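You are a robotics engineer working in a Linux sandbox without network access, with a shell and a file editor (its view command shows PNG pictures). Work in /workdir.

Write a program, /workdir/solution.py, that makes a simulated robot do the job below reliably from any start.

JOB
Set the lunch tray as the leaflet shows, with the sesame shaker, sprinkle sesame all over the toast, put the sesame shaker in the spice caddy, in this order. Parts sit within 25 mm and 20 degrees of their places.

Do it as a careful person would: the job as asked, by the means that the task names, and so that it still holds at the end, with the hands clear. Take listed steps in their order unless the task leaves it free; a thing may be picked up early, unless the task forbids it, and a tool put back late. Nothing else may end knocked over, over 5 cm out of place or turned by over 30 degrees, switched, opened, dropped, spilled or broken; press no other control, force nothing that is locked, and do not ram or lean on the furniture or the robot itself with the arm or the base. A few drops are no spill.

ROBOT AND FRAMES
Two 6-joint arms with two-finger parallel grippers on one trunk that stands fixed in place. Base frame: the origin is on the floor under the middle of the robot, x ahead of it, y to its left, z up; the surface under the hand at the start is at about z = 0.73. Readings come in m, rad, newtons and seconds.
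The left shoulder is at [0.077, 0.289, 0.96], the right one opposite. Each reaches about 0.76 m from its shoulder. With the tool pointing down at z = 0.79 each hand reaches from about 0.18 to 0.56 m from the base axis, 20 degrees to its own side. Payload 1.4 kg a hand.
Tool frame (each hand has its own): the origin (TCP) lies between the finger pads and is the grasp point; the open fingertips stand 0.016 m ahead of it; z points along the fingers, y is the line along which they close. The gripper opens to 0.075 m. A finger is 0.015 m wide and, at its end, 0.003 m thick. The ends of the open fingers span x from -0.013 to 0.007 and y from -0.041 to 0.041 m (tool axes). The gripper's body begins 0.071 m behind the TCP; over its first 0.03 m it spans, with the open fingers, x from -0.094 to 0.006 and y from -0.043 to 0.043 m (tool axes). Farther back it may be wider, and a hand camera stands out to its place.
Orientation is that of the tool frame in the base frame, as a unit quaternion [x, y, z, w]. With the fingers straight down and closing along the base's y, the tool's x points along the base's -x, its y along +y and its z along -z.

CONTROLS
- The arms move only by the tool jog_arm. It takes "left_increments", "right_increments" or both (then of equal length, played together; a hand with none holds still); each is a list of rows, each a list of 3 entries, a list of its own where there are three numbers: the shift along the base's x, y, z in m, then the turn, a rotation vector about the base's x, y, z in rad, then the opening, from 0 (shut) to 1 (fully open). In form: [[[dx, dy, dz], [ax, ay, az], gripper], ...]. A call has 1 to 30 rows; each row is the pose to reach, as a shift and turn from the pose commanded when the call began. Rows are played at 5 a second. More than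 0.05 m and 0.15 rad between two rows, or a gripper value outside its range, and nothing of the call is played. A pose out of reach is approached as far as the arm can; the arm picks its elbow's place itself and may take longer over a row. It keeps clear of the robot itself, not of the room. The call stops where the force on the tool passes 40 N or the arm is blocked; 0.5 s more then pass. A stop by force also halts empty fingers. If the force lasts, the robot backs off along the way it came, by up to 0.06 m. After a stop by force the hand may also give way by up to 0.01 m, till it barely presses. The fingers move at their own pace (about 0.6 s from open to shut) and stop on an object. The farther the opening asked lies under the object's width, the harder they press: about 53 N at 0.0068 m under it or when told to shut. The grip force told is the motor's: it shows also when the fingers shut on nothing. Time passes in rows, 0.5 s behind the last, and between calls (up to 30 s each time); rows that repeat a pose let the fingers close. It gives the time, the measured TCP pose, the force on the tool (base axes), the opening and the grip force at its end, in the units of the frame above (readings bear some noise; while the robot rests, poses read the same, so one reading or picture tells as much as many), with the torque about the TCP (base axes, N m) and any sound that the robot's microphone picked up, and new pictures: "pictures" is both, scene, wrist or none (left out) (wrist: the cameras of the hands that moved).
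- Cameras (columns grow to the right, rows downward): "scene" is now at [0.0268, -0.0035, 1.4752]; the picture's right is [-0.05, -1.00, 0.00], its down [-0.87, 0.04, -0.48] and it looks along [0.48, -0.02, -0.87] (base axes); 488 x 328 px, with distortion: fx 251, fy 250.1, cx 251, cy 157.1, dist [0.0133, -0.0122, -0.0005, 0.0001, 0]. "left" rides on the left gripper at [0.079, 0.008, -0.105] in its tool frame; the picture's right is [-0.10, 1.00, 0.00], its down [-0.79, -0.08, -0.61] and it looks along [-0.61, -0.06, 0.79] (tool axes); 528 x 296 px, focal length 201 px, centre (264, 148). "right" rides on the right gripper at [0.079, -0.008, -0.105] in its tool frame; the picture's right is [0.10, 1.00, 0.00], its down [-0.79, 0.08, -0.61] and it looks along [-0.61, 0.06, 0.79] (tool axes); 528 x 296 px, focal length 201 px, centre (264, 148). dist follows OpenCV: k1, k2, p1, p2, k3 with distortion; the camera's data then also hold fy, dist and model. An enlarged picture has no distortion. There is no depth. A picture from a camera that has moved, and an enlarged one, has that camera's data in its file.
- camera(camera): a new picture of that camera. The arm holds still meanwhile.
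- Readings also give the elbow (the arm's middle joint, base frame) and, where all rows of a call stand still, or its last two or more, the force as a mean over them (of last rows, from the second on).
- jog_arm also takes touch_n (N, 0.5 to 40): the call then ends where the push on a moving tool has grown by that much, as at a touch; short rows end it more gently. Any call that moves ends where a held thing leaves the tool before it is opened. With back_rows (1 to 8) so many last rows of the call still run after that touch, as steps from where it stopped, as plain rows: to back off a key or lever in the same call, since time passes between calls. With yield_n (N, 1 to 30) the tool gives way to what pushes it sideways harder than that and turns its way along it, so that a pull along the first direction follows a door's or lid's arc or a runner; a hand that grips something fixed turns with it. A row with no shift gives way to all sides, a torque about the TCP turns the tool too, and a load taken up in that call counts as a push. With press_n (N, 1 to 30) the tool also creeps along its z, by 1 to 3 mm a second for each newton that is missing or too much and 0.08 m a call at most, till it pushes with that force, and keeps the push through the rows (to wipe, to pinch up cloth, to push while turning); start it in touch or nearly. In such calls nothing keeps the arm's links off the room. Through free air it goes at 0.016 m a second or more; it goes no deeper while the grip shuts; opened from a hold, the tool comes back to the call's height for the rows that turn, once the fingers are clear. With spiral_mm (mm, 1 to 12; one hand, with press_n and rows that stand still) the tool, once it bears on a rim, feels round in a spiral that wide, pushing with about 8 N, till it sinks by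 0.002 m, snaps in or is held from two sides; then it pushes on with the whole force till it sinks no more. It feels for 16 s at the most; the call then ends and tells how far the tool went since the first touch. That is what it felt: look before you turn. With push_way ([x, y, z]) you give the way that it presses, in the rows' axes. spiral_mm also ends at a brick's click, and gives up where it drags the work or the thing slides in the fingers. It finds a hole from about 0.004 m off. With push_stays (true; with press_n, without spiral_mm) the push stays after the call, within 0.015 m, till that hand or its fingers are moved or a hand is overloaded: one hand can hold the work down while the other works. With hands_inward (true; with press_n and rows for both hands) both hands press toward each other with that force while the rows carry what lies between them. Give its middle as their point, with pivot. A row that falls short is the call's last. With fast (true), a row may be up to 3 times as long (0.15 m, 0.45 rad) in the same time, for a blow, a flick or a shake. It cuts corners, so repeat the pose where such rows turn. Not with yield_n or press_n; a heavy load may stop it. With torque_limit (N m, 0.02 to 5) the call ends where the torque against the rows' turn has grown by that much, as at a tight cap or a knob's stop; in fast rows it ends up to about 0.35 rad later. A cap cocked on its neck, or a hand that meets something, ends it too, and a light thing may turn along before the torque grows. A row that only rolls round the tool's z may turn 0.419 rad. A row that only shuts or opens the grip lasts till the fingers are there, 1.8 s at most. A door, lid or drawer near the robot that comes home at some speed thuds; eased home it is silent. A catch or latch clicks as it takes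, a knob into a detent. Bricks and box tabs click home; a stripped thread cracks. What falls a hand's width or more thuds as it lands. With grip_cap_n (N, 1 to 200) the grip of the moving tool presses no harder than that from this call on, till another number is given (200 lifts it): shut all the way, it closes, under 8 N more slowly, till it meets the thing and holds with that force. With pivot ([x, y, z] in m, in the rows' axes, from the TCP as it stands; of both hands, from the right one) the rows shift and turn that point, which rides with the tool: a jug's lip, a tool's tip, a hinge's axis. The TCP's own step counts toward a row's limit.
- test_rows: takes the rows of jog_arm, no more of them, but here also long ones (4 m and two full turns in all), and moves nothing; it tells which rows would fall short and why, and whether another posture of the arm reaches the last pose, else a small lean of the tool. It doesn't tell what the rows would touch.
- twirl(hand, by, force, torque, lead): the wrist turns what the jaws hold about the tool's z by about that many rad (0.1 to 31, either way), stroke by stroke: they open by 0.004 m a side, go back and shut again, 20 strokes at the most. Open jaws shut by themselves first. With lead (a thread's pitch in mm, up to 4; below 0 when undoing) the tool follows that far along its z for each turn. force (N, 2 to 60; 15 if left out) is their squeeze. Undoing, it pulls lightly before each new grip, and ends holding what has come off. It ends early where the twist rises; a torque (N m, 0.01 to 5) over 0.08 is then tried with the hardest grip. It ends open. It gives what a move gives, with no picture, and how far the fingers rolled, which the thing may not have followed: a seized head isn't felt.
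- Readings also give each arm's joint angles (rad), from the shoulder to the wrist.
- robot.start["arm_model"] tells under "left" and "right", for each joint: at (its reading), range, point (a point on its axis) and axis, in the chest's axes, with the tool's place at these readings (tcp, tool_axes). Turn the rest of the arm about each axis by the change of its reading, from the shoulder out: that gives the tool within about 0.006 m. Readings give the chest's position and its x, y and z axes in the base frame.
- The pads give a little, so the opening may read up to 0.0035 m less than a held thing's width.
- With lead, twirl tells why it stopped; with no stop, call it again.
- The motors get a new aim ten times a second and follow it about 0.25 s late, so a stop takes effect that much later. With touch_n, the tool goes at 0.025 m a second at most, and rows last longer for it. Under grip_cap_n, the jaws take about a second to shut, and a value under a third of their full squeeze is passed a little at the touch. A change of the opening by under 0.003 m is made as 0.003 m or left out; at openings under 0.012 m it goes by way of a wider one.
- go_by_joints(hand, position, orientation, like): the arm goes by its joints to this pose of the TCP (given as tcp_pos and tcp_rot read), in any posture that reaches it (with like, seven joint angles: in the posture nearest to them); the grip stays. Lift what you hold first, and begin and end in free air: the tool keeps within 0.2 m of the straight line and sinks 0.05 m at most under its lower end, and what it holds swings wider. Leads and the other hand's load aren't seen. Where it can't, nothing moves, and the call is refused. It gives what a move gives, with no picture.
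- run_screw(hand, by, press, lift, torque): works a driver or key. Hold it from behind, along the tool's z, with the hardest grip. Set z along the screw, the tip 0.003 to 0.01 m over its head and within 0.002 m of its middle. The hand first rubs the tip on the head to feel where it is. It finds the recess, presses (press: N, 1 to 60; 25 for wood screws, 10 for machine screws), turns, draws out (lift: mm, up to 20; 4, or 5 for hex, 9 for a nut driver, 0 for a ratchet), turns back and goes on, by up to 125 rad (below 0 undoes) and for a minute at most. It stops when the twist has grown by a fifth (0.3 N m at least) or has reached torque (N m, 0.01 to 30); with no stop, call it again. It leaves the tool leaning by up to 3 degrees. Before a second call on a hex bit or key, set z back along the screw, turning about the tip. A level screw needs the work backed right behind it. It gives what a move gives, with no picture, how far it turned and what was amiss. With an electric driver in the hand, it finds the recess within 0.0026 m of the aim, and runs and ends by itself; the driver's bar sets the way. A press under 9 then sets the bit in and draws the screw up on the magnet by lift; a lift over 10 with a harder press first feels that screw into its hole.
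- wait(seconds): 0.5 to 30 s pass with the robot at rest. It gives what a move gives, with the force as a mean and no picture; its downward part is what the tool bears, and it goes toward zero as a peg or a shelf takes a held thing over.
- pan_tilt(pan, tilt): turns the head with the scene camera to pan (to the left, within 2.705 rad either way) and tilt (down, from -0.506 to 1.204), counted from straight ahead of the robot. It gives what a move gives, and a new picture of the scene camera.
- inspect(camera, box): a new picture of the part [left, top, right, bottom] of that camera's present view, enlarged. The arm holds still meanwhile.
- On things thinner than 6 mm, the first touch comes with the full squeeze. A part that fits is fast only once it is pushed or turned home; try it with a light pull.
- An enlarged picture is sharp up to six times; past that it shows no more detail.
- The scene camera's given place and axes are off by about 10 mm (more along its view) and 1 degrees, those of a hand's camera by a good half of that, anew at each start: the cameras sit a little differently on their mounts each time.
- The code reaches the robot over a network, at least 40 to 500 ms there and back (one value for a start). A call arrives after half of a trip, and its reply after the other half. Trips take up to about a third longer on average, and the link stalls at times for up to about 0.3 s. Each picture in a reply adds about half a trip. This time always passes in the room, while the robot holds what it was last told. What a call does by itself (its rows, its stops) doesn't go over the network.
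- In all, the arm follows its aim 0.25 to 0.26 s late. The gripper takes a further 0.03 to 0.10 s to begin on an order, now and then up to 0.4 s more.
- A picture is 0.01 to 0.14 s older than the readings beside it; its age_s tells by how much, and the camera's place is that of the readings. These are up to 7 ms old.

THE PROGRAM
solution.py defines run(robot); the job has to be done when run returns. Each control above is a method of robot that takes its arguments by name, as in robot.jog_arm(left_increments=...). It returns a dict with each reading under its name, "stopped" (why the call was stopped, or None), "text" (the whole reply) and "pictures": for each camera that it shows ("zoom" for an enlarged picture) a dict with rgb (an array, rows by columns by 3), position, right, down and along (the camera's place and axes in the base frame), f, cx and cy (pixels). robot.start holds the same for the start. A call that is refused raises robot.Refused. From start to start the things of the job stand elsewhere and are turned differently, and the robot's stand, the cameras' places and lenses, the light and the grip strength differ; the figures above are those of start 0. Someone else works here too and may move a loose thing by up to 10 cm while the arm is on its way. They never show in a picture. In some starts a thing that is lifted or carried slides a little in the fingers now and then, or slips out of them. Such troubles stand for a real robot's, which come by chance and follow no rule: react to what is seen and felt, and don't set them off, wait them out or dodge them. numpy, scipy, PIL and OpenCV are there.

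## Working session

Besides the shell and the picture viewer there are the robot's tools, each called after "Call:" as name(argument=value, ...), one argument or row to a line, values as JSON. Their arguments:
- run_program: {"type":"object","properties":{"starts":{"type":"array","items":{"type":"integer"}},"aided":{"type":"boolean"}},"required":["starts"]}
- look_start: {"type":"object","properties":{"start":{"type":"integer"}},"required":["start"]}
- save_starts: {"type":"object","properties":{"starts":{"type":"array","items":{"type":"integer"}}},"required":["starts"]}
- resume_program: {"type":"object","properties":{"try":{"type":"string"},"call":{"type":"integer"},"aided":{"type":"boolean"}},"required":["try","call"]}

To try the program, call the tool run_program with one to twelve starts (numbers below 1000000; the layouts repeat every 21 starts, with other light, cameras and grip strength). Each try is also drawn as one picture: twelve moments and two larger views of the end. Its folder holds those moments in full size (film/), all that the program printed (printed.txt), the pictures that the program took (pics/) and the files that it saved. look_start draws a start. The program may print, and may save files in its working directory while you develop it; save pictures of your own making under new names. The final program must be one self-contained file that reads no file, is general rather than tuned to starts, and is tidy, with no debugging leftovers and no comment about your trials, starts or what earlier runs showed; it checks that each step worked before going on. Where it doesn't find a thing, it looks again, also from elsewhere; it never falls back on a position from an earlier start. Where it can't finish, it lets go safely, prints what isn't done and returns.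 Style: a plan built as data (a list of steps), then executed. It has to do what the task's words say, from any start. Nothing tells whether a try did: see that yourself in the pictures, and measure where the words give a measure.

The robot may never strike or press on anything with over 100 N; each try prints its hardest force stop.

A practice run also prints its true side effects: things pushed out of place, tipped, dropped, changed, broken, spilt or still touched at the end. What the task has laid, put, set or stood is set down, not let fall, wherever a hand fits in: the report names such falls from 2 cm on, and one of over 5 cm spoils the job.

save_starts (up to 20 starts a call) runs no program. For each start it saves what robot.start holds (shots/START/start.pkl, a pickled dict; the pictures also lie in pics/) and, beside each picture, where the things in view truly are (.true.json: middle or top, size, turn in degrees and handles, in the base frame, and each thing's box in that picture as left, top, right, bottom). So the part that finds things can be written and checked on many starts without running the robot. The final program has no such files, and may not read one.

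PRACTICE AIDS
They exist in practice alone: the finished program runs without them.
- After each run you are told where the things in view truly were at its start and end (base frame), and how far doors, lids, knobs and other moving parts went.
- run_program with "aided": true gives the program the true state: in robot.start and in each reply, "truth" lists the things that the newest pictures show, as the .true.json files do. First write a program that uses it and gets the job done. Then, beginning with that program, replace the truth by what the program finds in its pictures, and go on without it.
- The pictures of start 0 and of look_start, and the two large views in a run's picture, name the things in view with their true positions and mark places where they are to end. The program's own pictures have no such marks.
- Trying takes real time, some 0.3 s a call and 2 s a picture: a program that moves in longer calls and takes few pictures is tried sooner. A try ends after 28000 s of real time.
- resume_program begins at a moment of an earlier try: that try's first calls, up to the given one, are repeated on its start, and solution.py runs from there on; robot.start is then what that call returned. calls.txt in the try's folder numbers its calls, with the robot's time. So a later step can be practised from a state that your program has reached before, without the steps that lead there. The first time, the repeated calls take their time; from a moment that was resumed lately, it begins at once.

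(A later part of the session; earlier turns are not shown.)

Call:
resume_program(
  try="032_start1",
  call=176,
  aided=true,
)

```text
start 1: the program ran to its end; ended at 516 s after 163 calls; force stops 0; side effects: ln straw is still touched; picture: runs/033_start1/film.png
truly, at the start (base frame, m): lunch tray middle [0.356, 0.016, 0.738], turned 91.0 degrees; toast plate middle [0.295, 0.332, 0.74], turned -84.0 degrees; goulash bowl middle [0.277, -0.272, 0.758], turned 10.0 degrees; sprout salad dish middle [0.424, -0.232, 0.747], turned -94.0 degrees; small milk pack middle [0.283, -0.538, 0.766], turned -42.0 degrees; mandarin middle [0.266, -0.457, 0.75], turned 178.0 degrees; grape jelly cup middle [0.625, -0.389, 0.747], turned 27.0 degrees; school spoon middle [0.463, -0.371, 0.746], turned -95.0 degrees; drinking straw middle [0.603, -0.226, 0.797], turned -68.0 degrees; sesame shaker middle [0.517, 0.245, 0.773], turned -145.0 degrees; honey toast middle [0.296, 0.332, 0.743]; caddy top [0.478, 0.384, 0.735], turned -67.0 degrees; spice caddy middle [0.478, 0.384, 0.741], turned -67.0 degrees; spoon rest middle [0.463, -0.364, 0.736], turned -95.0 degrees; school lunch leaflet middle [0.71, 0.065, 0.863], turned -81.0 degrees; straw holder middle [0.603, -0.226, 0.747], turned -68.0 degrees
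truly, at the end (base frame, m): lunch tray middle [0.356, 0.016, 0.738], turned 91.0 degrees; toast plate middle [0.321, 0.086, 0.744], turned -83.0 degrees; goulash bowl middle [0.334, -0.09, 0.762], turned 8.0 degrees; sprout salad dish middle [0.442, -0.006, 0.751], turned -94.0 degrees; small milk pack middle [0.449, -0.115, 0.77], turned 2.0 degrees; grape jelly cup middle [0.625, -0.389, 0.747], turned 27.0 degrees; school spoon middle [0.463, -0.371, 0.746], turned -95.0 degrees; drinking straw middle [0.599, -0.225, 0.798], turned -84.0 degrees; sesame shaker middle [0.517, 0.245, 0.773], turned -145.0 degrees; honey toast middle [0.322, 0.086, 0.747]; caddy top [0.478, 0.384, 0.735], turned -67.0 degrees; straw holder middle [0.602, -0.226, 0.747], turned -68.0 degrees; spoon rest middle [0.463, -0.364, 0.736], turned -95.0 degrees; school lunch leaflet middle [0.71, 0.065, 0.863], turned -81.0 degrees
5.6/0.9>5.6/0.8:14 5.7/1.5>5.6/0.9:12 5.7/1.5>5.7/1.5:14 5.7/1.1>5.7/1.5:15 5.6/0.7>5.6/0.0:14 5.6/0.8>5.6/0.8:13 5.7/0.6>5.6/0.9:14 5.5/0.6>5.5/0.9:16 5.2/0.6>5.2/0.2:15 no grip
```

```bash
cd /workdir; ls; wc -l src/*.py dev/*.py
```

```text
__pycache__
dev
pics
runs
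shots
solution.py
src
src_v1
start0
tools
  130 src/a_base.py
  166 src/b_things.py
  264 src/c_vision.py
   89 src/d_arm.py
  153 src/e_motion.py
  310 src/f_plan.py
  192 src/g_world.py
  319 src/h_job.py
   39 dev/fric.py
   47 dev/kin0.py
  116 dev/log.py
   15 dev/t_fine.py
   16 dev/t_grip.py
   10 dev/t_move.py
   36 dev/t_pour.py
    4 dev/t_resume.py
   26 dev/t_straw.py
 1932 total
```

```bash
cd /workdir; cat src/a_base.py src/b_things.py
```

```text
"""Sets a school lunch tray as its leaflet shows, sprinkles sesame on the toast, stows the shaker."""
from itertools import product
from typing import Callable, NamedTuple

import cv2
import numpy as np
from scipy.linalg import block_diag
from scipy.optimize import least_squares
from scipy.spatial.transform import Rotation

# ---------------------------------------------------------------- geometry

TABLE = 0.73
UP = np.array([0.0, 0.0, 1.0])
DOWN = np.diag([-1.0, 1.0, -1.0])
SIDE = {"left": 1.0, "right": -1.0}


class Trouble(Exception):
    """Something isn't as expected; the step has to start again from a fresh look."""


def turn(vector):
    return Rotation.from_rotvec(vector).as_matrix()


def rotvec(matrix):
    return Rotation.from_matrix(matrix).as_rotvec()


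def about(axis, angle):
    """Rotation matrices about the x (0), y (1) or z (2) axis, for one angle or an array of them."""
    angle = np.asarray(angle, float)
    m = np.zeros(angle.shape + (3, 3))
    i, j = (axis + 1) % 3, (axis + 2) % 3
    m[..., axis, axis] = 1.0
    m[..., i, i] = m[..., j, j] = np.cos(angle)
    m[..., j, i] = np.sin(angle)
    m[..., i, j] = -np.sin(angle)
    return m


def frame(position=(0.0, 0.0, 0.0), rotation=np.eye(3)):
    """Homogeneous transforms, for one pose or arrays of them."""
    position, rotation = np.asarray(position, float), np.asarray(rotation, float)
    m = np.zeros(np.broadcast_shapes(position.shape[:-1], rotation.shape[:-2]) + (4, 4))
    m[..., :3, :3], m[..., :3, 3], m[..., 3, 3] = rotation, position, 1.0
    return m


def inverse(pose):
    back = np.swapaxes(pose[..., :3, :3], -1, -2)
    return frame(-(back @ pose[..., :3, 3:])[..., 0], back)


def apply(pose, points):
    return np.asarray(points) @ np.swapaxes(pose[..., :3, :3], -1, -2) + (
        pose[..., None, :3, 3] if pose.ndim > 2 else pose[:3, 3])


def shifted(pose, vector):
    return frame(pose[..., :3, 3] + vector, pose[..., :3, :3])


def nudged(pose, twist):
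    """The pose shifted by twist[:3] and turned about its own origin by twist[3:] (base axes)."""
    return frame(pose[:3, 3] + twist[:3], turn(twist[3:]) @ pose[:3, :3])


def gap(start, end):
    """The twist that nudges start onto end."""
    return np.r_[end[:3, 3] - start[:3, 3], rotvec(end[:3, :3] @ start[:3, :3].T)]


def yaw_of(pose):
    return np.arctan2(pose[1, 0], pose[0, 0])


def tilt_of(pose):
    return np.arccos(np.clip(pose[..., 2, 2], -1, 1))


def upright(pose):
    """The pose turned the shortest way till its z is vertical."""
    axis = np.cross(pose[:3, 2], UP)
    return nudged(pose, np.r_[0, 0, 0, axis * tilt_of(pose) / max(np.linalg.norm(axis), 1e-9)])


def looseness(shift, rise, tilt, spin, lever=(0.0, 0.0, 0.0)):
    """The covariance of a pose that may shift, and turn about a point at that lever from its origin."""
    carry = np.eye(6)
    carry[:3, 3:] = np.cross(np.eye(3), lever)
    return carry @ np.diag(np.maximum([shift, shift, rise, tilt, tilt, spin], 1e-5) ** 2) @ carry.T


def wrap(angle, period=2 * np.pi):
    return (angle + period / 2) % period - period / 2


def unit(vector):
    return vector / np.linalg.norm(vector, axis=-1, keepdims=True)


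def ramp(value, low, high):
    return np.clip((value - low) / (high - low), 0.0, 1.0)


def circle(radius, z, count=72, x=0.0):
    a = np.arange(count) * 2 * np.pi / count
    return np.c_[x + radius * np.cos(a), radius * np.sin(a), np.full(count, z)]


def lathe(*profile):
    return np.vstack([circle(radius, z) for radius, z in profile])


def oblong(half_x, half_y, corner, z, x=0.0):
    """Points round a rectangle with rounded corners."""
    a = np.linspace(0, np.pi / 2, 7)
    arc = np.c_[half_x - corner + corner * np.cos(a), half_y - corner + corner * np.sin(a)]
    t = np.linspace(0, 1, 6, endpoint=False)
    quarter = np.vstack([arc, np.c_[t * (half_x - corner), np.full(6, half_y)],
                         np.c_[np.full(6, half_x), t * (half_y - corner)]])
    flat = np.vstack([quarter * sign for sign in ((1, 1), (-1, 1), (-1, -1), (1, -1))])
    return np.c_[flat[:, 0] + x, flat[:, 1], np.full(len(flat), z)]


def grid(xs, ys, zs):
    return np.stack(np.meshgrid(xs, ys, zs), -1).reshape(-1, 3).astype(float)


# ---------------------------------------------------------------- the things

TRAY_FLOOR = 0.004
CADDY_FLOOR = 0.005
HANDLE_X = -0.020
MILK_TOP = 0.072
HOLE_RADIUS = 0.00375
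STRAW_RADIUS = 0.0028
SEAT = 0.003


class Shape:
    """What a thing looks like, in its own frame (origin under its middle).

    outlines: (colour, points) whose convex hull is seen as an edge of that colour.
    probes:   (colour, weight, points at one height) that tell it from everything else.
    period:   the turn after which it looks the same; None for round things.
    """

    def __init__(self, outlines, probes, period=None, needs=0.5, hides=True):
        self.outlines, self.probes, self.period, self.needs, self.hides = outlines, probes, period, needs, hides
        self.points = np.vstack([points for _, points in outlines])


def disc(radius, z):
    return lathe(*[(r, z) for r in np.linspace(0.2, 1, 5) * radius])


def line(x0, x1, y, z):
    return grid(np.linspace(x0, x1, 40), np.atleast_1d(y), [z])


SHAPES = {
    "tray": Shape(
        [("yellow", np.vstack([oblong(0.180, 0.140, 0.028, 0.016), oblong(0.178, 0.138, 0.026, 0.0)]))],
        [("yellow", 1.0, oblong(0.174, 0.134, 0.02, 0.016)), ("yellow", -1.0, oblong(0.190, 0.150, 0.03, 0.016))],
        np.pi, needs=0.4, hides=False),
    "leaflet": Shape(
        [("pale", np.vstack([grid([-0.21, 0.21], [0.0], [0.0]), grid([-0.21, 0.21], [0.12], [0.265])]))],
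        [("pale", 0.5, line(-0.2, 0.2, 0.008, 0.0)), ("pale", -0.5, line(-0.2, 0.2, -0.008, 0.0)),
         ("pale", 0.5, grid([-0.203, 0.203], [0.02], [0.044])), ("pale", -0.5, grid([-0.218, 0.218], [0.02], [0.044]))],
        2 * np.pi),
    "plate": Shape(
        [("pale", lathe((0.094, 0.020), (0.0933, 0.017)))],
        [("pale", 1.0, circle(0.090, 0.020)), ("pale", -1.0, circle(0.104, 0.012))], needs=0.45),
    "toast": Shape(
        [("crumb", oblong(0.061, 0.056, 0.012, 0.020))],
        [("pale", -1.0, oblong(0.056, 0.051, 0.008, 0.020)), ("pale", 1.0, oblong(0.067, 0.062, 0.040, 0.018))],
        np.pi, needs=0.3, hides=False),
    "bowl": Shape(
        [("pale", lathe((0.056, 0.057), (0.049, 0.020), (0.032, 0.0)))],
        [("pale", 0.5, circle(0.054, 0.057)), ("red", 0.5, disc(0.036, 0.042)), ("pale", -0.5, circle(0.066, 0.05))]),
    "salad": Shape(
        [("pale", lathe((0.044, 0.035), (0.0345, 0.005)))],
        [("pale", 1.0, circle(0.041, 0.035)), ("pale", -0.8, circle(0.053, 0.03)), ("red", -1.0, disc(0.03, 0.035)),
         ("blue", -3.0, disc(0.035, 0.035))]),
    "milk": Shape(
        [("carton", np.vstack([oblong(0.027, 0.027, 0.001, z) for z in (0.0, 0.072)])), ("blue", circle(0.008, 0.072))],
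        [("blue", 0.5, circle(0.0065, 0.072)), ("pale", 0.3, circle(0.014, 0.072)), ("blue", -0.3, circle(0.014, 0.072)),
         ("pale", 0.3, oblong(0.024, 0.024, 0.001, 0.072)), ("pale", -0.3, oblong(0.031, 0.031, 0.001, 0.072))],
        np.pi / 2),
    "mandarin": Shape(
        [("orange", lathe((0.012, 0.039), (0.0205, 0.0353), (0.0246, 0.0295), (0.027, 0.020), (0.0246, 0.0105),
                          (0.0205, 0.0047), (0.012, 0.0)))],
        [("orange", 1.0, disc(0.022, 0.022)), ("orange", -1.0, circle(0.036, 0.022))]),
    "jelly": Shape(
        [("cup", lathe((0.026, 0.0335), (0.018, 0.0))), ("purple", circle(0.0085, 0.0335))],
        [("purple", 0.4, disc(0.006, 0.034)), ("pale", 0.3, circle(0.013, 0.034)), ("purple", -0.3, circle(0.013, 0.034)),
         ("purple", 0.3, circle(0.0195, 0.034))]),
    "spoon": Shape(
        [("green", np.vstack([oblong(0.0545, 0.006, 0.004, z, HANDLE_X) for z in (0.001, 0.007)])),
         ("pale", circle(0.016, 0.007) * [1.25, 1, 1] + [0.0555, 0, 0])],
        [("green", 0.7, line(-0.07, 0.03, 0.0, 0.005)), ("green", -0.7, line(-0.07, 0.03, [-0.014, 0.014], 0.005)),
         ("pale", 0.3, disc(0.012, 0.005) + [0.056, 0, 0])],
        2 * np.pi, hides=False),
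    "straw": Shape(
        [("red", lathe((STRAW_RADIUS, 0.0), (STRAW_RADIUS, 0.125)))],
        [probe for z in np.linspace(0.04, 0.12, 6)
         for probe in (("red", 1 / 6, circle(0.0005, z)), ("red", -1 / 6, circle(0.011, z)))]
        + [("red", -0.3, circle(0.0005, 0.14))],
        needs=0.4),
    "shaker": Shape(
        [("collar", lathe((0.0118, 0.086), (0.0118, 0.078)))],
        [("green", 0.8, circle(0.010, 0.083)), ("green", -1.5, circle(0.019, 0.084)), ("pale", 0.4, disc(0.014, 0.012))],
        needs=0.4, hides=False),
    "caddy": Shape(
        [("dark", np.vstack([oblong(0.049, 0.039, 0.008, z) for z in (0.0, 0.020)]))],
        [("dark", 0.5, oblong(0.044, 0.034, 0.006, 0.012)), ("dark", 0.5, oblong(0.025, 0.018, 0.006, 0.012)),
         ("dark", -1.0, oblong(0.062, 0.052, 0.012, 0.012))],
        np.pi, needs=0.4),
}


class Solid(NamedTuple):
    """An upright prism with rounded corners, in its thing's frame; with a wall, only its rim."""
    half_x: float
    half_y: float
    corner: float
    top: float
    wall: float = 0.0
    x: float = 0.0
    y: float = 0.0


def cylinder(radius, top):
    return [Solid(radius, radius, radius, top)]


SOLIDS = {
    "tray": [Solid(0.180, 0.140, 0.028, TRAY_FLOOR), Solid(0.180, 0.140, 0.028, 0.016, wall=0.007)],
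    "leaflet": [Solid(0.215, 0.1, 0.0, 0.09 * (k + 1), y=0.095 + 0.02 * k) for k in range(3)],
    "plate": cylinder(0.094, 0.020),
    "toast": [Solid(0.063, 0.060, 0.012, 0.022)],
    "bowl": cylinder(0.056, 0.057),
    "salad": cylinder(0.044, 0.036),
    "milk": [Solid(0.027, 0.027, 0.001, 0.072)],
    "mandarin": cylinder(0.027, 0.040),
    "jelly": cylinder(0.026, 0.034),
    "spoon": [Solid(0.0755, 0.007, 0.004, 0.008), Solid(0.020, 0.016, 0.016, 0.008, x=0.0555)],
    "rest": [Solid(0.006, 0.016, 0.0, 0.005, x=x) for x in (-0.040, 0.025)],
    "straw": cylinder(0.007, 0.125),
    "holder": cylinder(0.028, 0.030),
    "shaker": cylinder(0.021, 0.086),
    "caddy": [Solid(0.050, 0.040, 0.008, CADDY_FLOOR), Solid(0.050, 0.040, 0.008, 0.022, wall=0.006)],
    "robot": [Solid(0.16, 0.44, 0.0, 0.13)],
}


class Hold(NamedTuple):
    """How a thing is gripped: at one of some points of its own frame, with the fingers closing along its y."""
    points: list
    depth: float            # how far the fingertips reach past that point
    width: float
    opening: float
    force: float
    spins: int              # the turns about its axis that leave it the same
    flare: float = 0.0      # how far the gripped wall leans outward
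    leans: tuple = (0.0,)   # how far the fingers may lean against the gripped faces
    speed: float = 0.03     # metres per row while it is carried
    frail: bool = False     # whether the first touch of a shutting grip would crush it


HOLDS = {
    "plate": Hold([(0, 0.0925, 0.020)], 0.012, 0.003, 0.020, 200, 36, flare=0.3, speed=0.02),
    "bowl": Hold([(0, 0.0545, 0.057)], 0.013, 0.003, 0.020, 200, 24, flare=0.19, speed=0.016),
    "salad": Hold([(0, 0.0425, 0.035)], 0.012, 0.003, 0.016, 200, 24, flare=0.3, speed=0.02),
    "milk": Hold([(0, 0, 0.050)], 0.014, 0.054, 0.075, 8, 4),
    "mandarin": Hold([(0, 0, 0.021)], 0.011, 0.054, 0.072, 6, 24),
    "jelly": Hold([(0, 0, 0.032)], 0.013, 0.052, 0.070, 6, 24),
    "spoon": Hold([(x, 0, 0.004) for x in (-0.005, -0.018, -0.060)], 0.004, 0.012, 0.026, 25, 1,
                  leans=tuple(np.linspace(-0.72, 0.72, 13))),
    "straw": Hold([(0, 0, 0.108), (0, 0, 0.094)], 0.012, 0.006, 0.026, 200, 24, frail=True),
    "shaker": Hold([(0, 0, 0.048)], 0.014, 0.042, 0.066, 25, 24),
}


def riders(name, poses):
    """What lies on the named thing or sticks in it."""
    return [rider for rider, carrier in (("toast", "plate"), ("straw", "milk")) if carrier == name
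            and rider in poses and name in poses and np.linalg.norm((poses[rider] - poses[name])[:2, 3]) < 0.028]


def without(poses, name):
    """All things but one and its riders."""
    return {other: pose for other, pose in poses.items() if other not in (name, *riders(name, poses))}
```

```bash
cd /workdir; cat src/c_vision.py src/d_arm.py
```

```text
# ---------------------------------------------------------------- pictures

TRAY_HUE = np.array([1.0, 0.81, 0.29])


class View:
    """A picture with its pinhole camera; the camera's frame has x right, y down and z along."""

    def __init__(self, picture, gains=(1.0, 1.0, 1.0), pose=None):
        self.rgb = picture["rgb"].astype(np.float32) * np.float32(gains)
        self.given = frame(picture["position"], Rotation.from_matrix(
            np.c_[picture["right"], picture["down"], picture["along"]]).as_matrix())
        self.pose = self.given if pose is None else pose
        self.f, self.centre = picture["f"], np.array([picture["cx"], picture["cy"]]) - 0.5
        self.size = np.array(self.rgb.shape[1::-1])
        self.blocked = np.zeros(self.rgb.shape[:2], np.float32)
        self.layers = {}

    def local(self, points):
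        return (np.asarray(points) - self.pose[:3, 3]) @ self.pose[:3, :3]

    def project(self, points):
        p = self.local(points)
        return self.f * p[..., :2] / np.maximum(p[..., 2:], 1e-3) + self.centre

    def rays(self, pixels):
        p = (np.asarray(pixels, float) - self.centre) / self.f
        return unit(np.concatenate([p, np.ones_like(p[..., :1])], -1) @ self.pose[:3, :3].T)

    def on_level(self, pixels, z):
        rays = self.rays(pixels)
        return self.pose[:3, 3] + rays * ((z - self.pose[2, 3]) / rays[..., 2:])

    def mask(self, points, margin=0):
        """Where the convex hull of the points lies in the picture."""
        mask = np.zeros(self.rgb.shape[:2], np.uint8)
        points = points[self.local(points)[:, 2] > 0.01]
        if len(points) > 2:
            hull = cv2.convexHull(np.round(self.project(points)).astype(np.int32))
            cv2.fillConvexPoly(mask, hull, 1)
            if margin:
                cv2.polylines(mask, [hull], True, 1, 2 * margin)
        return mask.astype(np.float32)

    def block(self, points, margin=3):
        self.blocked = np.maximum(self.blocked, self.mask(points, margin))

    def layer(self, colour):
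        """How much each pixel is of that colour, from 0 to 1."""
        if not self.layers:
            r, g, b = np.moveaxis(cv2.GaussianBlur(self.rgb, (0, 0), 0.6) + 3.0, -1, 0)
            gr, br = g / r, b / r
            wood = (abs(gr - 0.70) < 0.05) & (abs(br - 0.42) < 0.08)
            level = np.median(r[wood]) if wood.mean() > 0.02 else 150.0
            near = [cv2.blur(x.astype(np.float32), (int(self.f / 4), int(self.f / 4))) for x in (wood * r, wood)]
            shade = r * (near[1] + 0.02) / (near[0] + 0.02 * level)
            m = self.layers
            m["blue"] = ramp(br, 1.1, 1.4) * ramp(gr, 0.95, 1.1) * ramp(b / g, 1.05, 1.2) * ramp(b, 30, 50)
            m["purple"] = ramp(b / g, 1.12, 1.35) * ramp(gr, 0.95, 0.82) * ramp(br, 0.7, 0.9)
            m["green"] = ramp(gr, 0.92, 1.2) * ramp(g / b, 1.1, 1.25)
            m["pale"] = ramp(br, 0.53, 0.72) * ramp(r / level, 0.4, 0.55) * ramp(gr, 0.72, 0.8) * (1 - m["green"])
            m["yellow"] = ramp(gr - br, 0.37, 0.47) * ramp(gr, 0.70, 0.75) * ramp(gr, 1.0, 0.92)
            m["orange"] = ramp(gr, 0.63, 0.56) * ramp(br, 0.32, 0.22) * ramp(gr - br, 0.17, 0.25)
            m["red"] = ramp(gr, 0.56, 0.42) * ramp(gr - br, 0.27, 0.19) * ramp(br, 0.7, 0.55)
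            m["dark"] = ramp(shade, 0.85, 0.65) * ramp(gr, 0.88, 0.8) * ramp(gr, 0.45, 0.52) * ramp(br, 0.2, 0.27)
            m["collar"] = np.maximum(m["green"], ramp(np.maximum(r, g) / level, 0.25, 0.15))
            m["crumb"] = 1 - m["pale"]
            m["carton"] = np.minimum(m["pale"] + m["blue"], 1)
            m["cup"] = np.minimum(m["pale"] + m["purple"], 1)
        return self.layers[colour]

    def plan_view(self, image, z, corner, shape, cell):
        """The image as it would lie on the level z: rows along the base's y, columns along its x."""
        k = np.array([[self.f, 0, self.centre[0]], [0, self.f, self.centre[1]], [0, 0, 1]])
        plane = np.c_[[cell, 0, 0], [0, cell, 0], np.r_[corner, z] - self.pose[:3, 3]]
        return cv2.warpPerspective(image, k @ self.pose[:3, :3].T @ plane, tuple(shape),
                                   flags=cv2.INTER_LINEAR | cv2.WARP_INVERSE_MAP)


def sample(image, pixels, outside=0.0):
    pixels = np.asarray(pixels, np.float32)
    flat = pixels.reshape(-1, pixels.shape[-2], 2)
    values = cv2.remap(image, flat, None, cv2.INTER_LINEAR, borderValue=outside)
    return values.reshape(pixels.shape[:-1] + image.shape[2:])


def stitch(tiles):
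    """One picture from enlarged parts of one camera's view."""
    f = tiles[0]["f"]
    spans = np.array([np.array([-t["cx"], -t["cy"], t["rgb"].shape[1] - t["cx"], t["rgb"].shape[0] - t["cy"]])
                      * f / t["f"] for t in tiles])
    low = spans[:, :2].min(0)
    size = (spans[:, 2:].max(0) - low).astype(int)
    rgb = np.zeros((size[1], size[0], 3), np.uint8)
    for t in tiles:
        k = f / t["f"]
        move = np.array([[k, 0, k * (0.5 - t["cx"]) - low[0] - 0.5], [0, k, k * (0.5 - t["cy"]) - low[1] - 0.5]])
        cv2.warpAffine(t["rgb"], move, tuple(size), rgb, cv2.INTER_LINEAR, cv2.BORDER_TRANSPARENT)
    return dict(tiles[0], rgb=rgb, f=f, cx=-low[0], cy=-low[1])


def white_balance(picture):
    """Gains that give the tray its usual hue."""
    rgb = picture["rgb"].reshape(-1, 3).astype(float) + 1
    hue = rgb / rgb[:, :1]
    tray = (hue[:, 1] - hue[:, 2] > 0.44) & (abs(hue[:, 1] - 0.81) < 0.1) & (rgb[:, 0] > 100) & (rgb[:, 0] < 250)
    return TRAY_HUE / np.median(hue[tray], 0) if tray.sum() > 500 else np.ones(3)


def specks(plan):
    """Where a picture of the toast shows small spots that are darker or bluer than what is round them."""
    smooth = cv2.GaussianBlur(plan, (0, 0), 0.8)
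    ground = cv2.medianBlur(np.clip(smooth, 0, 255).astype(np.uint8), 13).astype(np.float32)
    contrast = np.maximum(ground[..., 0] - smooth[..., 0], smooth[..., 2] - ground[..., 2]) / (ground[..., 0] + 10)
    return np.argwhere((contrast > 0.1) & (contrast == cv2.dilate(contrast, np.ones((3, 3)))))[:, ::-1]


def sticks_out(view, milk):
    """Whether a straw is seen to stand in the milk's hole."""
    leans = np.linspace(-0.2, 0.2, 17)
    ways = grid(leans, leans, [1.0])[:, None] * np.linspace(0.008, 0.045, 12)[:, None]
    return sample(view.layer("red"), view.project(apply(milk, ways + MILK_TOP * UP))).mean(1).max() > 0.55


def detect(view, name, low, high, z, yaws=None):
    """How well the best upright pose of a thing with its middle between two corners matches, and that pose."""
    shape = SHAPES[name]
    radius = max(np.linalg.norm(points[:, :2], axis=1).max() for _, _, points in shape.probes)
    cell = 0.005 if radius > 0.15 else 0.0025
    reach = int(radius / cell) + 2
    corner = np.asarray(low) - reach * cell
    size = ((np.asarray(high) - low) / cell).astype(int) + 2 * reach + 1
    free = 1 - view.blocked
    plans = [[view.plan_view(image, z + points[0, 2], corner, size, cell) for image in (view.layer(colour) * free, free)]
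             for colour, _, points in shape.probes]
    if yaws is None:
        yaws = [0.0] if shape.period is None else np.arange(0, shape.period, 2.0 / reach)
    best = (-np.inf, None)
    for yaw in yaws:
        total = 0.0
        for (plan, shown), (_, weight, points) in zip(plans, shape.probes):
            cells = np.round(points @ about(2, yaw).T / cell).astype(int) + reach
            kernel = np.zeros((2 * reach + 1,) * 2, np.float32)
            np.add.at(kernel, (cells[:, 1], cells[:, 0]), 1 / len(points))
            match, share = (cv2.matchTemplate(image, kernel, cv2.TM_CCORR) for image in (plan, shown))
            total = total + weight * match / np.maximum(0.8 * share + 0.2, 0.6 if weight > 0 else 0.0)
        _, score, _, at = cv2.minMaxLoc(total)
        if score > best[0]:
            best = (score, frame(np.r_[low + np.array(at) * cell, z], about(2, yaw)))
    return best


def outline(view, points, spacing=5.0, most=70):
    """Points on the seen edge of a convex body, with their outward directions in the picture."""
    points = points[view.local(points)[:, 2] > 0.02]
    if len(points) < 3:
        return np.zeros((0, 3)), np.zeros((0, 2))
    pixels = view.project(points)
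    ring = cv2.convexHull(pixels.astype(np.float32), returnPoints=False).ravel()
    ahead = np.roll(ring, -1)
    steps = pixels[ahead] - pixels[ring]
    lengths = np.linalg.norm(steps, axis=1) + 1e-9
    ends = np.cumsum(lengths)
    along = np.linspace(0, ends[-1], int(np.clip(ends[-1] / spacing, 16, 1500)), endpoint=False)
    k = np.searchsorted(ends, along, "right")
    share = 1 - (ends[k] - along) / lengths[k]
    found = points[ring[k]] + share[:, None] * (points[ahead[k]] - points[ring[k]])
    normals = steps[k] @ [[0, -1], [1, 0]] / lengths[k, None]
    pixels = view.project(found)
    inside = np.flatnonzero(np.all((pixels > 4) & (pixels < view.size - 5), 1))
    inside = inside[::len(inside) // most + 1]
    return found[inside], normals[inside]


def visible_edges(view, poses, names):
    """(name, colour, points, normals) of each outline, without what the robot or a nearer thing hides."""
    edges, hidden = [], view.blocked
    order = sorted(poses, key=lambda n: np.inf if n == "tray" else np.linalg.norm(
        apply(poses[n], SHAPES[n].points).mean(0) - view.pose[:3, 3]))
    for name in order:
        for colour, points in SHAPES[name].outlines if name in names else []:
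            found, normals = outline(view, apply(poses[name], points))
            if len(found):
                free = sample(hidden, view.project(found)) < 0.5
                if free.sum() > 3:
                    edges.append((name, colour, found[free], normals[free]))
        if SHAPES[name].hides:
            hidden = np.maximum(hidden, view.mask(apply(poses[name], SHAPES[name].points), 2))
    return edges


def find_edges(view, colour, points, normals, reach):
    """How far out along each normal the colour ends (pixels), and how clearly."""
    steps = np.arange(-reach - 3, reach + 3.1, 0.5)
    pixels = view.project(points)
    profile = sample(view.layer(colour), pixels[:, None] + steps[:, None] * normals[:, None])
    drop = (profile[:, 1:-11] + profile[:, 3:-9] - profile[:, 9:-3] - profile[:, 11:-1]) / 2
    k = np.argmax(drop * np.exp(-0.5 * (steps[6:-6] / reach) ** 2), 1)
    offset, clarity = steps[6:-6][k], drop[np.arange(len(k)), k]
    fine = np.arange(-3, 3.1, 0.5)
    rgb = sample(view.rgb, pixels[:, None] + (offset[:, None] + fine)[..., None] * normals[:, None])
    change = rgb[:, -3:].mean(1) - rgb[:, :3].mean(1)
    slope = np.maximum(np.einsum("nkc,nc->nk", np.diff(rgb, axis=1), change), 0) ** 2
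    offset = offset + slope @ (fine[1:] - 0.25) / (slope.sum(1) + 1e-9)
    return offset, clarity * (sample(view.blocked, pixels + offset[:, None] * normals, 1.0) < 0.5)


def align(view, poses, span):
    """Turns the view's camera by up to span (rad) so that the known things lie on their edges."""
    edges = visible_edges(view, poses, [n for n in poses if n != "leaflet"])
    steps = np.linspace(-span, span, 2 * int(span / 0.012) + 1)
    turns = grid(steps, steps, steps[::3] - steps[::3].mean())
    matrices, score = turn(turns), -2.0 * np.sum((turns / span) ** 2, 1)
    for _, colour, points, normals in edges:
        p = view.local(points[::2]) @ matrices
        pixels = view.f * p[..., :2] / np.maximum(p[..., 2:], 1e-3) + view.centre
        layer = cv2.GaussianBlur(view.layer(colour), (0, 0), 1.5)
        seen = sample(view.blocked, pixels, 1.0) < 0.5
        score += (seen * (sample(layer, pixels - 3 * normals[::2]) - sample(layer, pixels + 3 * normals[::2]))).sum(1)
    view.pose = view.pose @ frame(rotation=matrices[np.argmax(score)])


def fit(view, poses, spreads, camera=None, reaches=(8, 5, 3, 2, 2)):
    """Moves the things, and the camera if it has a prior, till the outlines lie on the picture's edges.

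    spreads gives, for each thing to use, how far its pose may be off (the covariance of a twist);
    camera is (expected pose, 6 x 6 covariance). Returns the new poses, the share of each outline that
    was found and the number of its points in view, and the information that the picture gave on the camera.
    """
    poses, first, names = dict(poses), dict(poses), list(spreads)
    column = {name: 6 + 6 * k for k, name in enumerate(names)}
    size = 6 + 6 * len(names)
    prior = block_diag(np.zeros((6, 6)), *[np.linalg.inv(spreads[name]) for name in names])
    expected, trust = (view.pose, np.eye(6) * 1e14) if camera is None else (camera[0], np.linalg.inv(camera[1]))
    for reach in reaches:
        blocks, seen = [], {name: np.zeros(2) for name in names}
        for name, colour, points, normals in visible_edges(view, poses, names):
            offset, clarity = find_edges(view, colour, points, normals, reach)
            seen[name] += np.sum((clarity > 0.25) & (abs(offset) < 1.5)), len(points)
            p = view.local(points)
            pull = view.f / p[:, 2:] * np.c_[normals, -np.sum(normals * p[:, :2], 1) / p[:, 2]] @ view.pose[:3, :3].T
            rows = np.zeros((len(points), size))
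            rows[:, :6] = -np.c_[pull, np.cross(points - view.pose[:3, 3], pull)]
            rows[:, column[name]:column[name] + 6] = np.c_[pull, np.cross(points - poses[name][:3, 3], pull)]
            blocks.append((rows, offset, ramp(clarity, 0.15, 0.45)))
        back = prior @ np.concatenate([np.zeros(6)] + [gap(poses[n], first[n]) for n in names])
        step = np.zeros(size)
        for scale in (reach, reach / 2, reach / 3, reach / 4):
            normal, right = prior.copy(), back.copy()
            for rows, offset, weight in blocks:
                weight = weight / (1 + ((offset - rows @ step) / max(scale, 0.7)) ** 2) ** 2
                mean, share = weight @ rows, 1 / (weight.sum() + 10.0)  # blur widens a whole outline alike
                normal += rows.T @ (rows * weight[:, None]) - share * np.outer(mean, mean)
                right += rows.T @ (offset * weight) - share * mean * (weight @ offset)
            shown = normal[:6, :6] - normal[:6, 6:] @ np.linalg.solve(normal[6:, 6:], normal[6:, :6])
            normal[:6, :6] += trust
            right[:6] += trust @ gap(view.pose, expected)
            step = np.linalg.solve(normal, right)
        view.pose = nudged(view.pose, step[:6])
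        for name in names:
            poses[name] = nudged(poses[name], step[column[name]:column[name] + 6])
    return poses, {name: (hits / max(count, 1), count) for name, (hits, count) in seen.items()}, shown


# ---------------------------------------------------------------- the robot's build

OPENING = 0.075
WRIST_TO_TCP = np.array([0.044, 0.0, 0.1665])
UPPER_ARM, FOREARM, FOREARM_BEND, WRIST_LINK = 0.264, 0.25224, 0.2402, 0.074
JOINT_LOW = np.array([-2.583, -1.536, 0.035, -1.536, 0.035, -2.059])
JOINT_HIGH = np.array([3.019, 2.059, 3.054, 1.536, 3.107, 2.059])
FINGERTIP = np.array([0.005, 0.0017, 0.016])
# A finger's sections: z, x from, x to, thickness.
FINGER = np.array([[0.016, -0.008, 0.006, 0.003], [-0.004, -0.020, 0.007, 0.007], [-0.066, -0.082, 0.009, 0.028],
                   [-0.085, -0.094, 0.009, 0.029]])


def shoulder(hand):
    return np.array([0.06, 0.3 * SIDE[hand], 0.96])


def chain(hand, joints):
    """The tool's pose, and a point on each joint's axis with that axis, for any array of joint angles."""
    s, q = SIDE[hand], np.moveaxis(np.asarray(joints, float), -1, 0)
    links = (([0, 0, 0], 2, -s, q[0]), ([0.02, 0, 0], 1, 1, q[1]), ([0, 0, UPPER_ARM], 1, 1, q[2]),
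             ([-0.06, 0, 0.245], 1, 1, q[3]), ([0, 0, WRIST_LINK], 0, -s, q[4] - np.pi / 2), ([0, 0, 0], 2, -s, q[5]))
    pose, points, axes = frame(shoulder(hand)), [], []
    for offset, axis, sign, angle in links:
        pose = pose @ frame(offset, about(axis, sign * angle))
        points.append(pose[..., :3, 3])
        axes.append(sign * pose[..., :3, axis])
    return pose @ frame(WRIST_TO_TCP), np.stack(points, -2), np.stack(axes, -2)


def joints_for(hand, tool):
    """Joint angles for tool poses, and the room (rad) that is left to the nearest limit; below 0 is out of reach."""
    s, rotation = SIDE[hand], tool[..., :3, :3]
    wrist = tool[..., :3, 3] - rotation @ WRIST_TO_TCP - shoulder(hand)
    azimuth = np.arctan2(wrist[..., 1], wrist[..., 0])
    local = about(2, -azimuth) @ rotation
    pitch = np.arctan2(local[..., 0, 2], local[..., 2, 2]) % (2 * np.pi)
    out = np.hypot(wrist[..., 0], wrist[..., 1]) - 0.02 - WRIST_LINK * np.sin(pitch)
    up = wrist[..., 2] - WRIST_LINK * np.cos(pitch)
    stretch = (out ** 2 + up ** 2 - UPPER_ARM ** 2 - FOREARM ** 2) / (2 * UPPER_ARM * FOREARM)
    bend = np.arccos(np.clip(stretch, -1, 1))
    lift = np.arctan2(out, up) - np.arctan2(FOREARM * np.sin(bend), UPPER_ARM + FOREARM * np.cos(bend))
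    joints = np.stack([-s * azimuth, lift, bend + FOREARM_BEND, pitch - lift - bend - FOREARM_BEND,
                       np.pi / 2 + s * np.arcsin(np.clip(local[..., 1, 2], -1, 1)),
                       -s * np.arctan2(local[..., 1, 0], local[..., 1, 1])], -1)
    room = np.minimum(joints - JOINT_LOW, JOINT_HIGH - joints).min(-1)
    return joints, np.minimum(room, 1.5 * (0.97 - stretch))


def finger_corners(width, side):
    return np.array([[x, side * (width / 2 + y), z] for z, x0, x1, thick in FINGER for x in (x0, x1) for y in (0, thick)])


BODY_CORNERS = grid([-0.094, 0.009], [-0.045, 0.045], [-0.071, -0.105])


def fingertips_in(view):
    """The pixels of the two open fingers' tips, seen against the tray."""
    warmth = cv2.GaussianBlur(view.rgb[..., 0] - view.rgb[..., 2], (0, 0), 0.8)
    fingers = cv2.morphologyEx((warmth < 0.33 * np.median(warmth)).astype(np.uint8), cv2.MORPH_OPEN, np.ones((2, 2)))
    _, parts = cv2.connectedComponents(fingers)
    tips = []
    for half in np.array_split(np.arange(view.size[0]), 2):
        foot = parts[-3, half]
        if not foot.any():
            return None
        v, u = np.nonzero(parts == np.bincount(foot[foot > 0]).argmax())
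        top = v <= v.min() + 2
        tips.append([u[top].mean(), v.min() + 2.5 - top.sum() / (v == v.min() + 2).sum()])
    return np.array(tips)


def fit_mount(view, tool, width):
    """The camera's true pose on the hand, from where it sees the fingertips; None if they aren't seen."""
    pixels = fingertips_in(view)
    if pixels is None:
        return None
    given = inverse(tool) @ view.given
    tips = np.array([(FINGERTIP + [0, width / 2, 0]) * [1, side, 1] for side in (-1, 1)])
    spread = np.array([0.008, 0.008, 0.008, 0.01, 0.01, 0.01])

    def misfit(twist):
        view.pose = nudged(given, twist)
        return np.r_[(view.project(tips) - pixels).ravel() / 0.7, twist / spread]

    result = least_squares(misfit, np.zeros(6), x_scale=spread)
    return nudged(given, result.x) if result.cost < 40 else None
```

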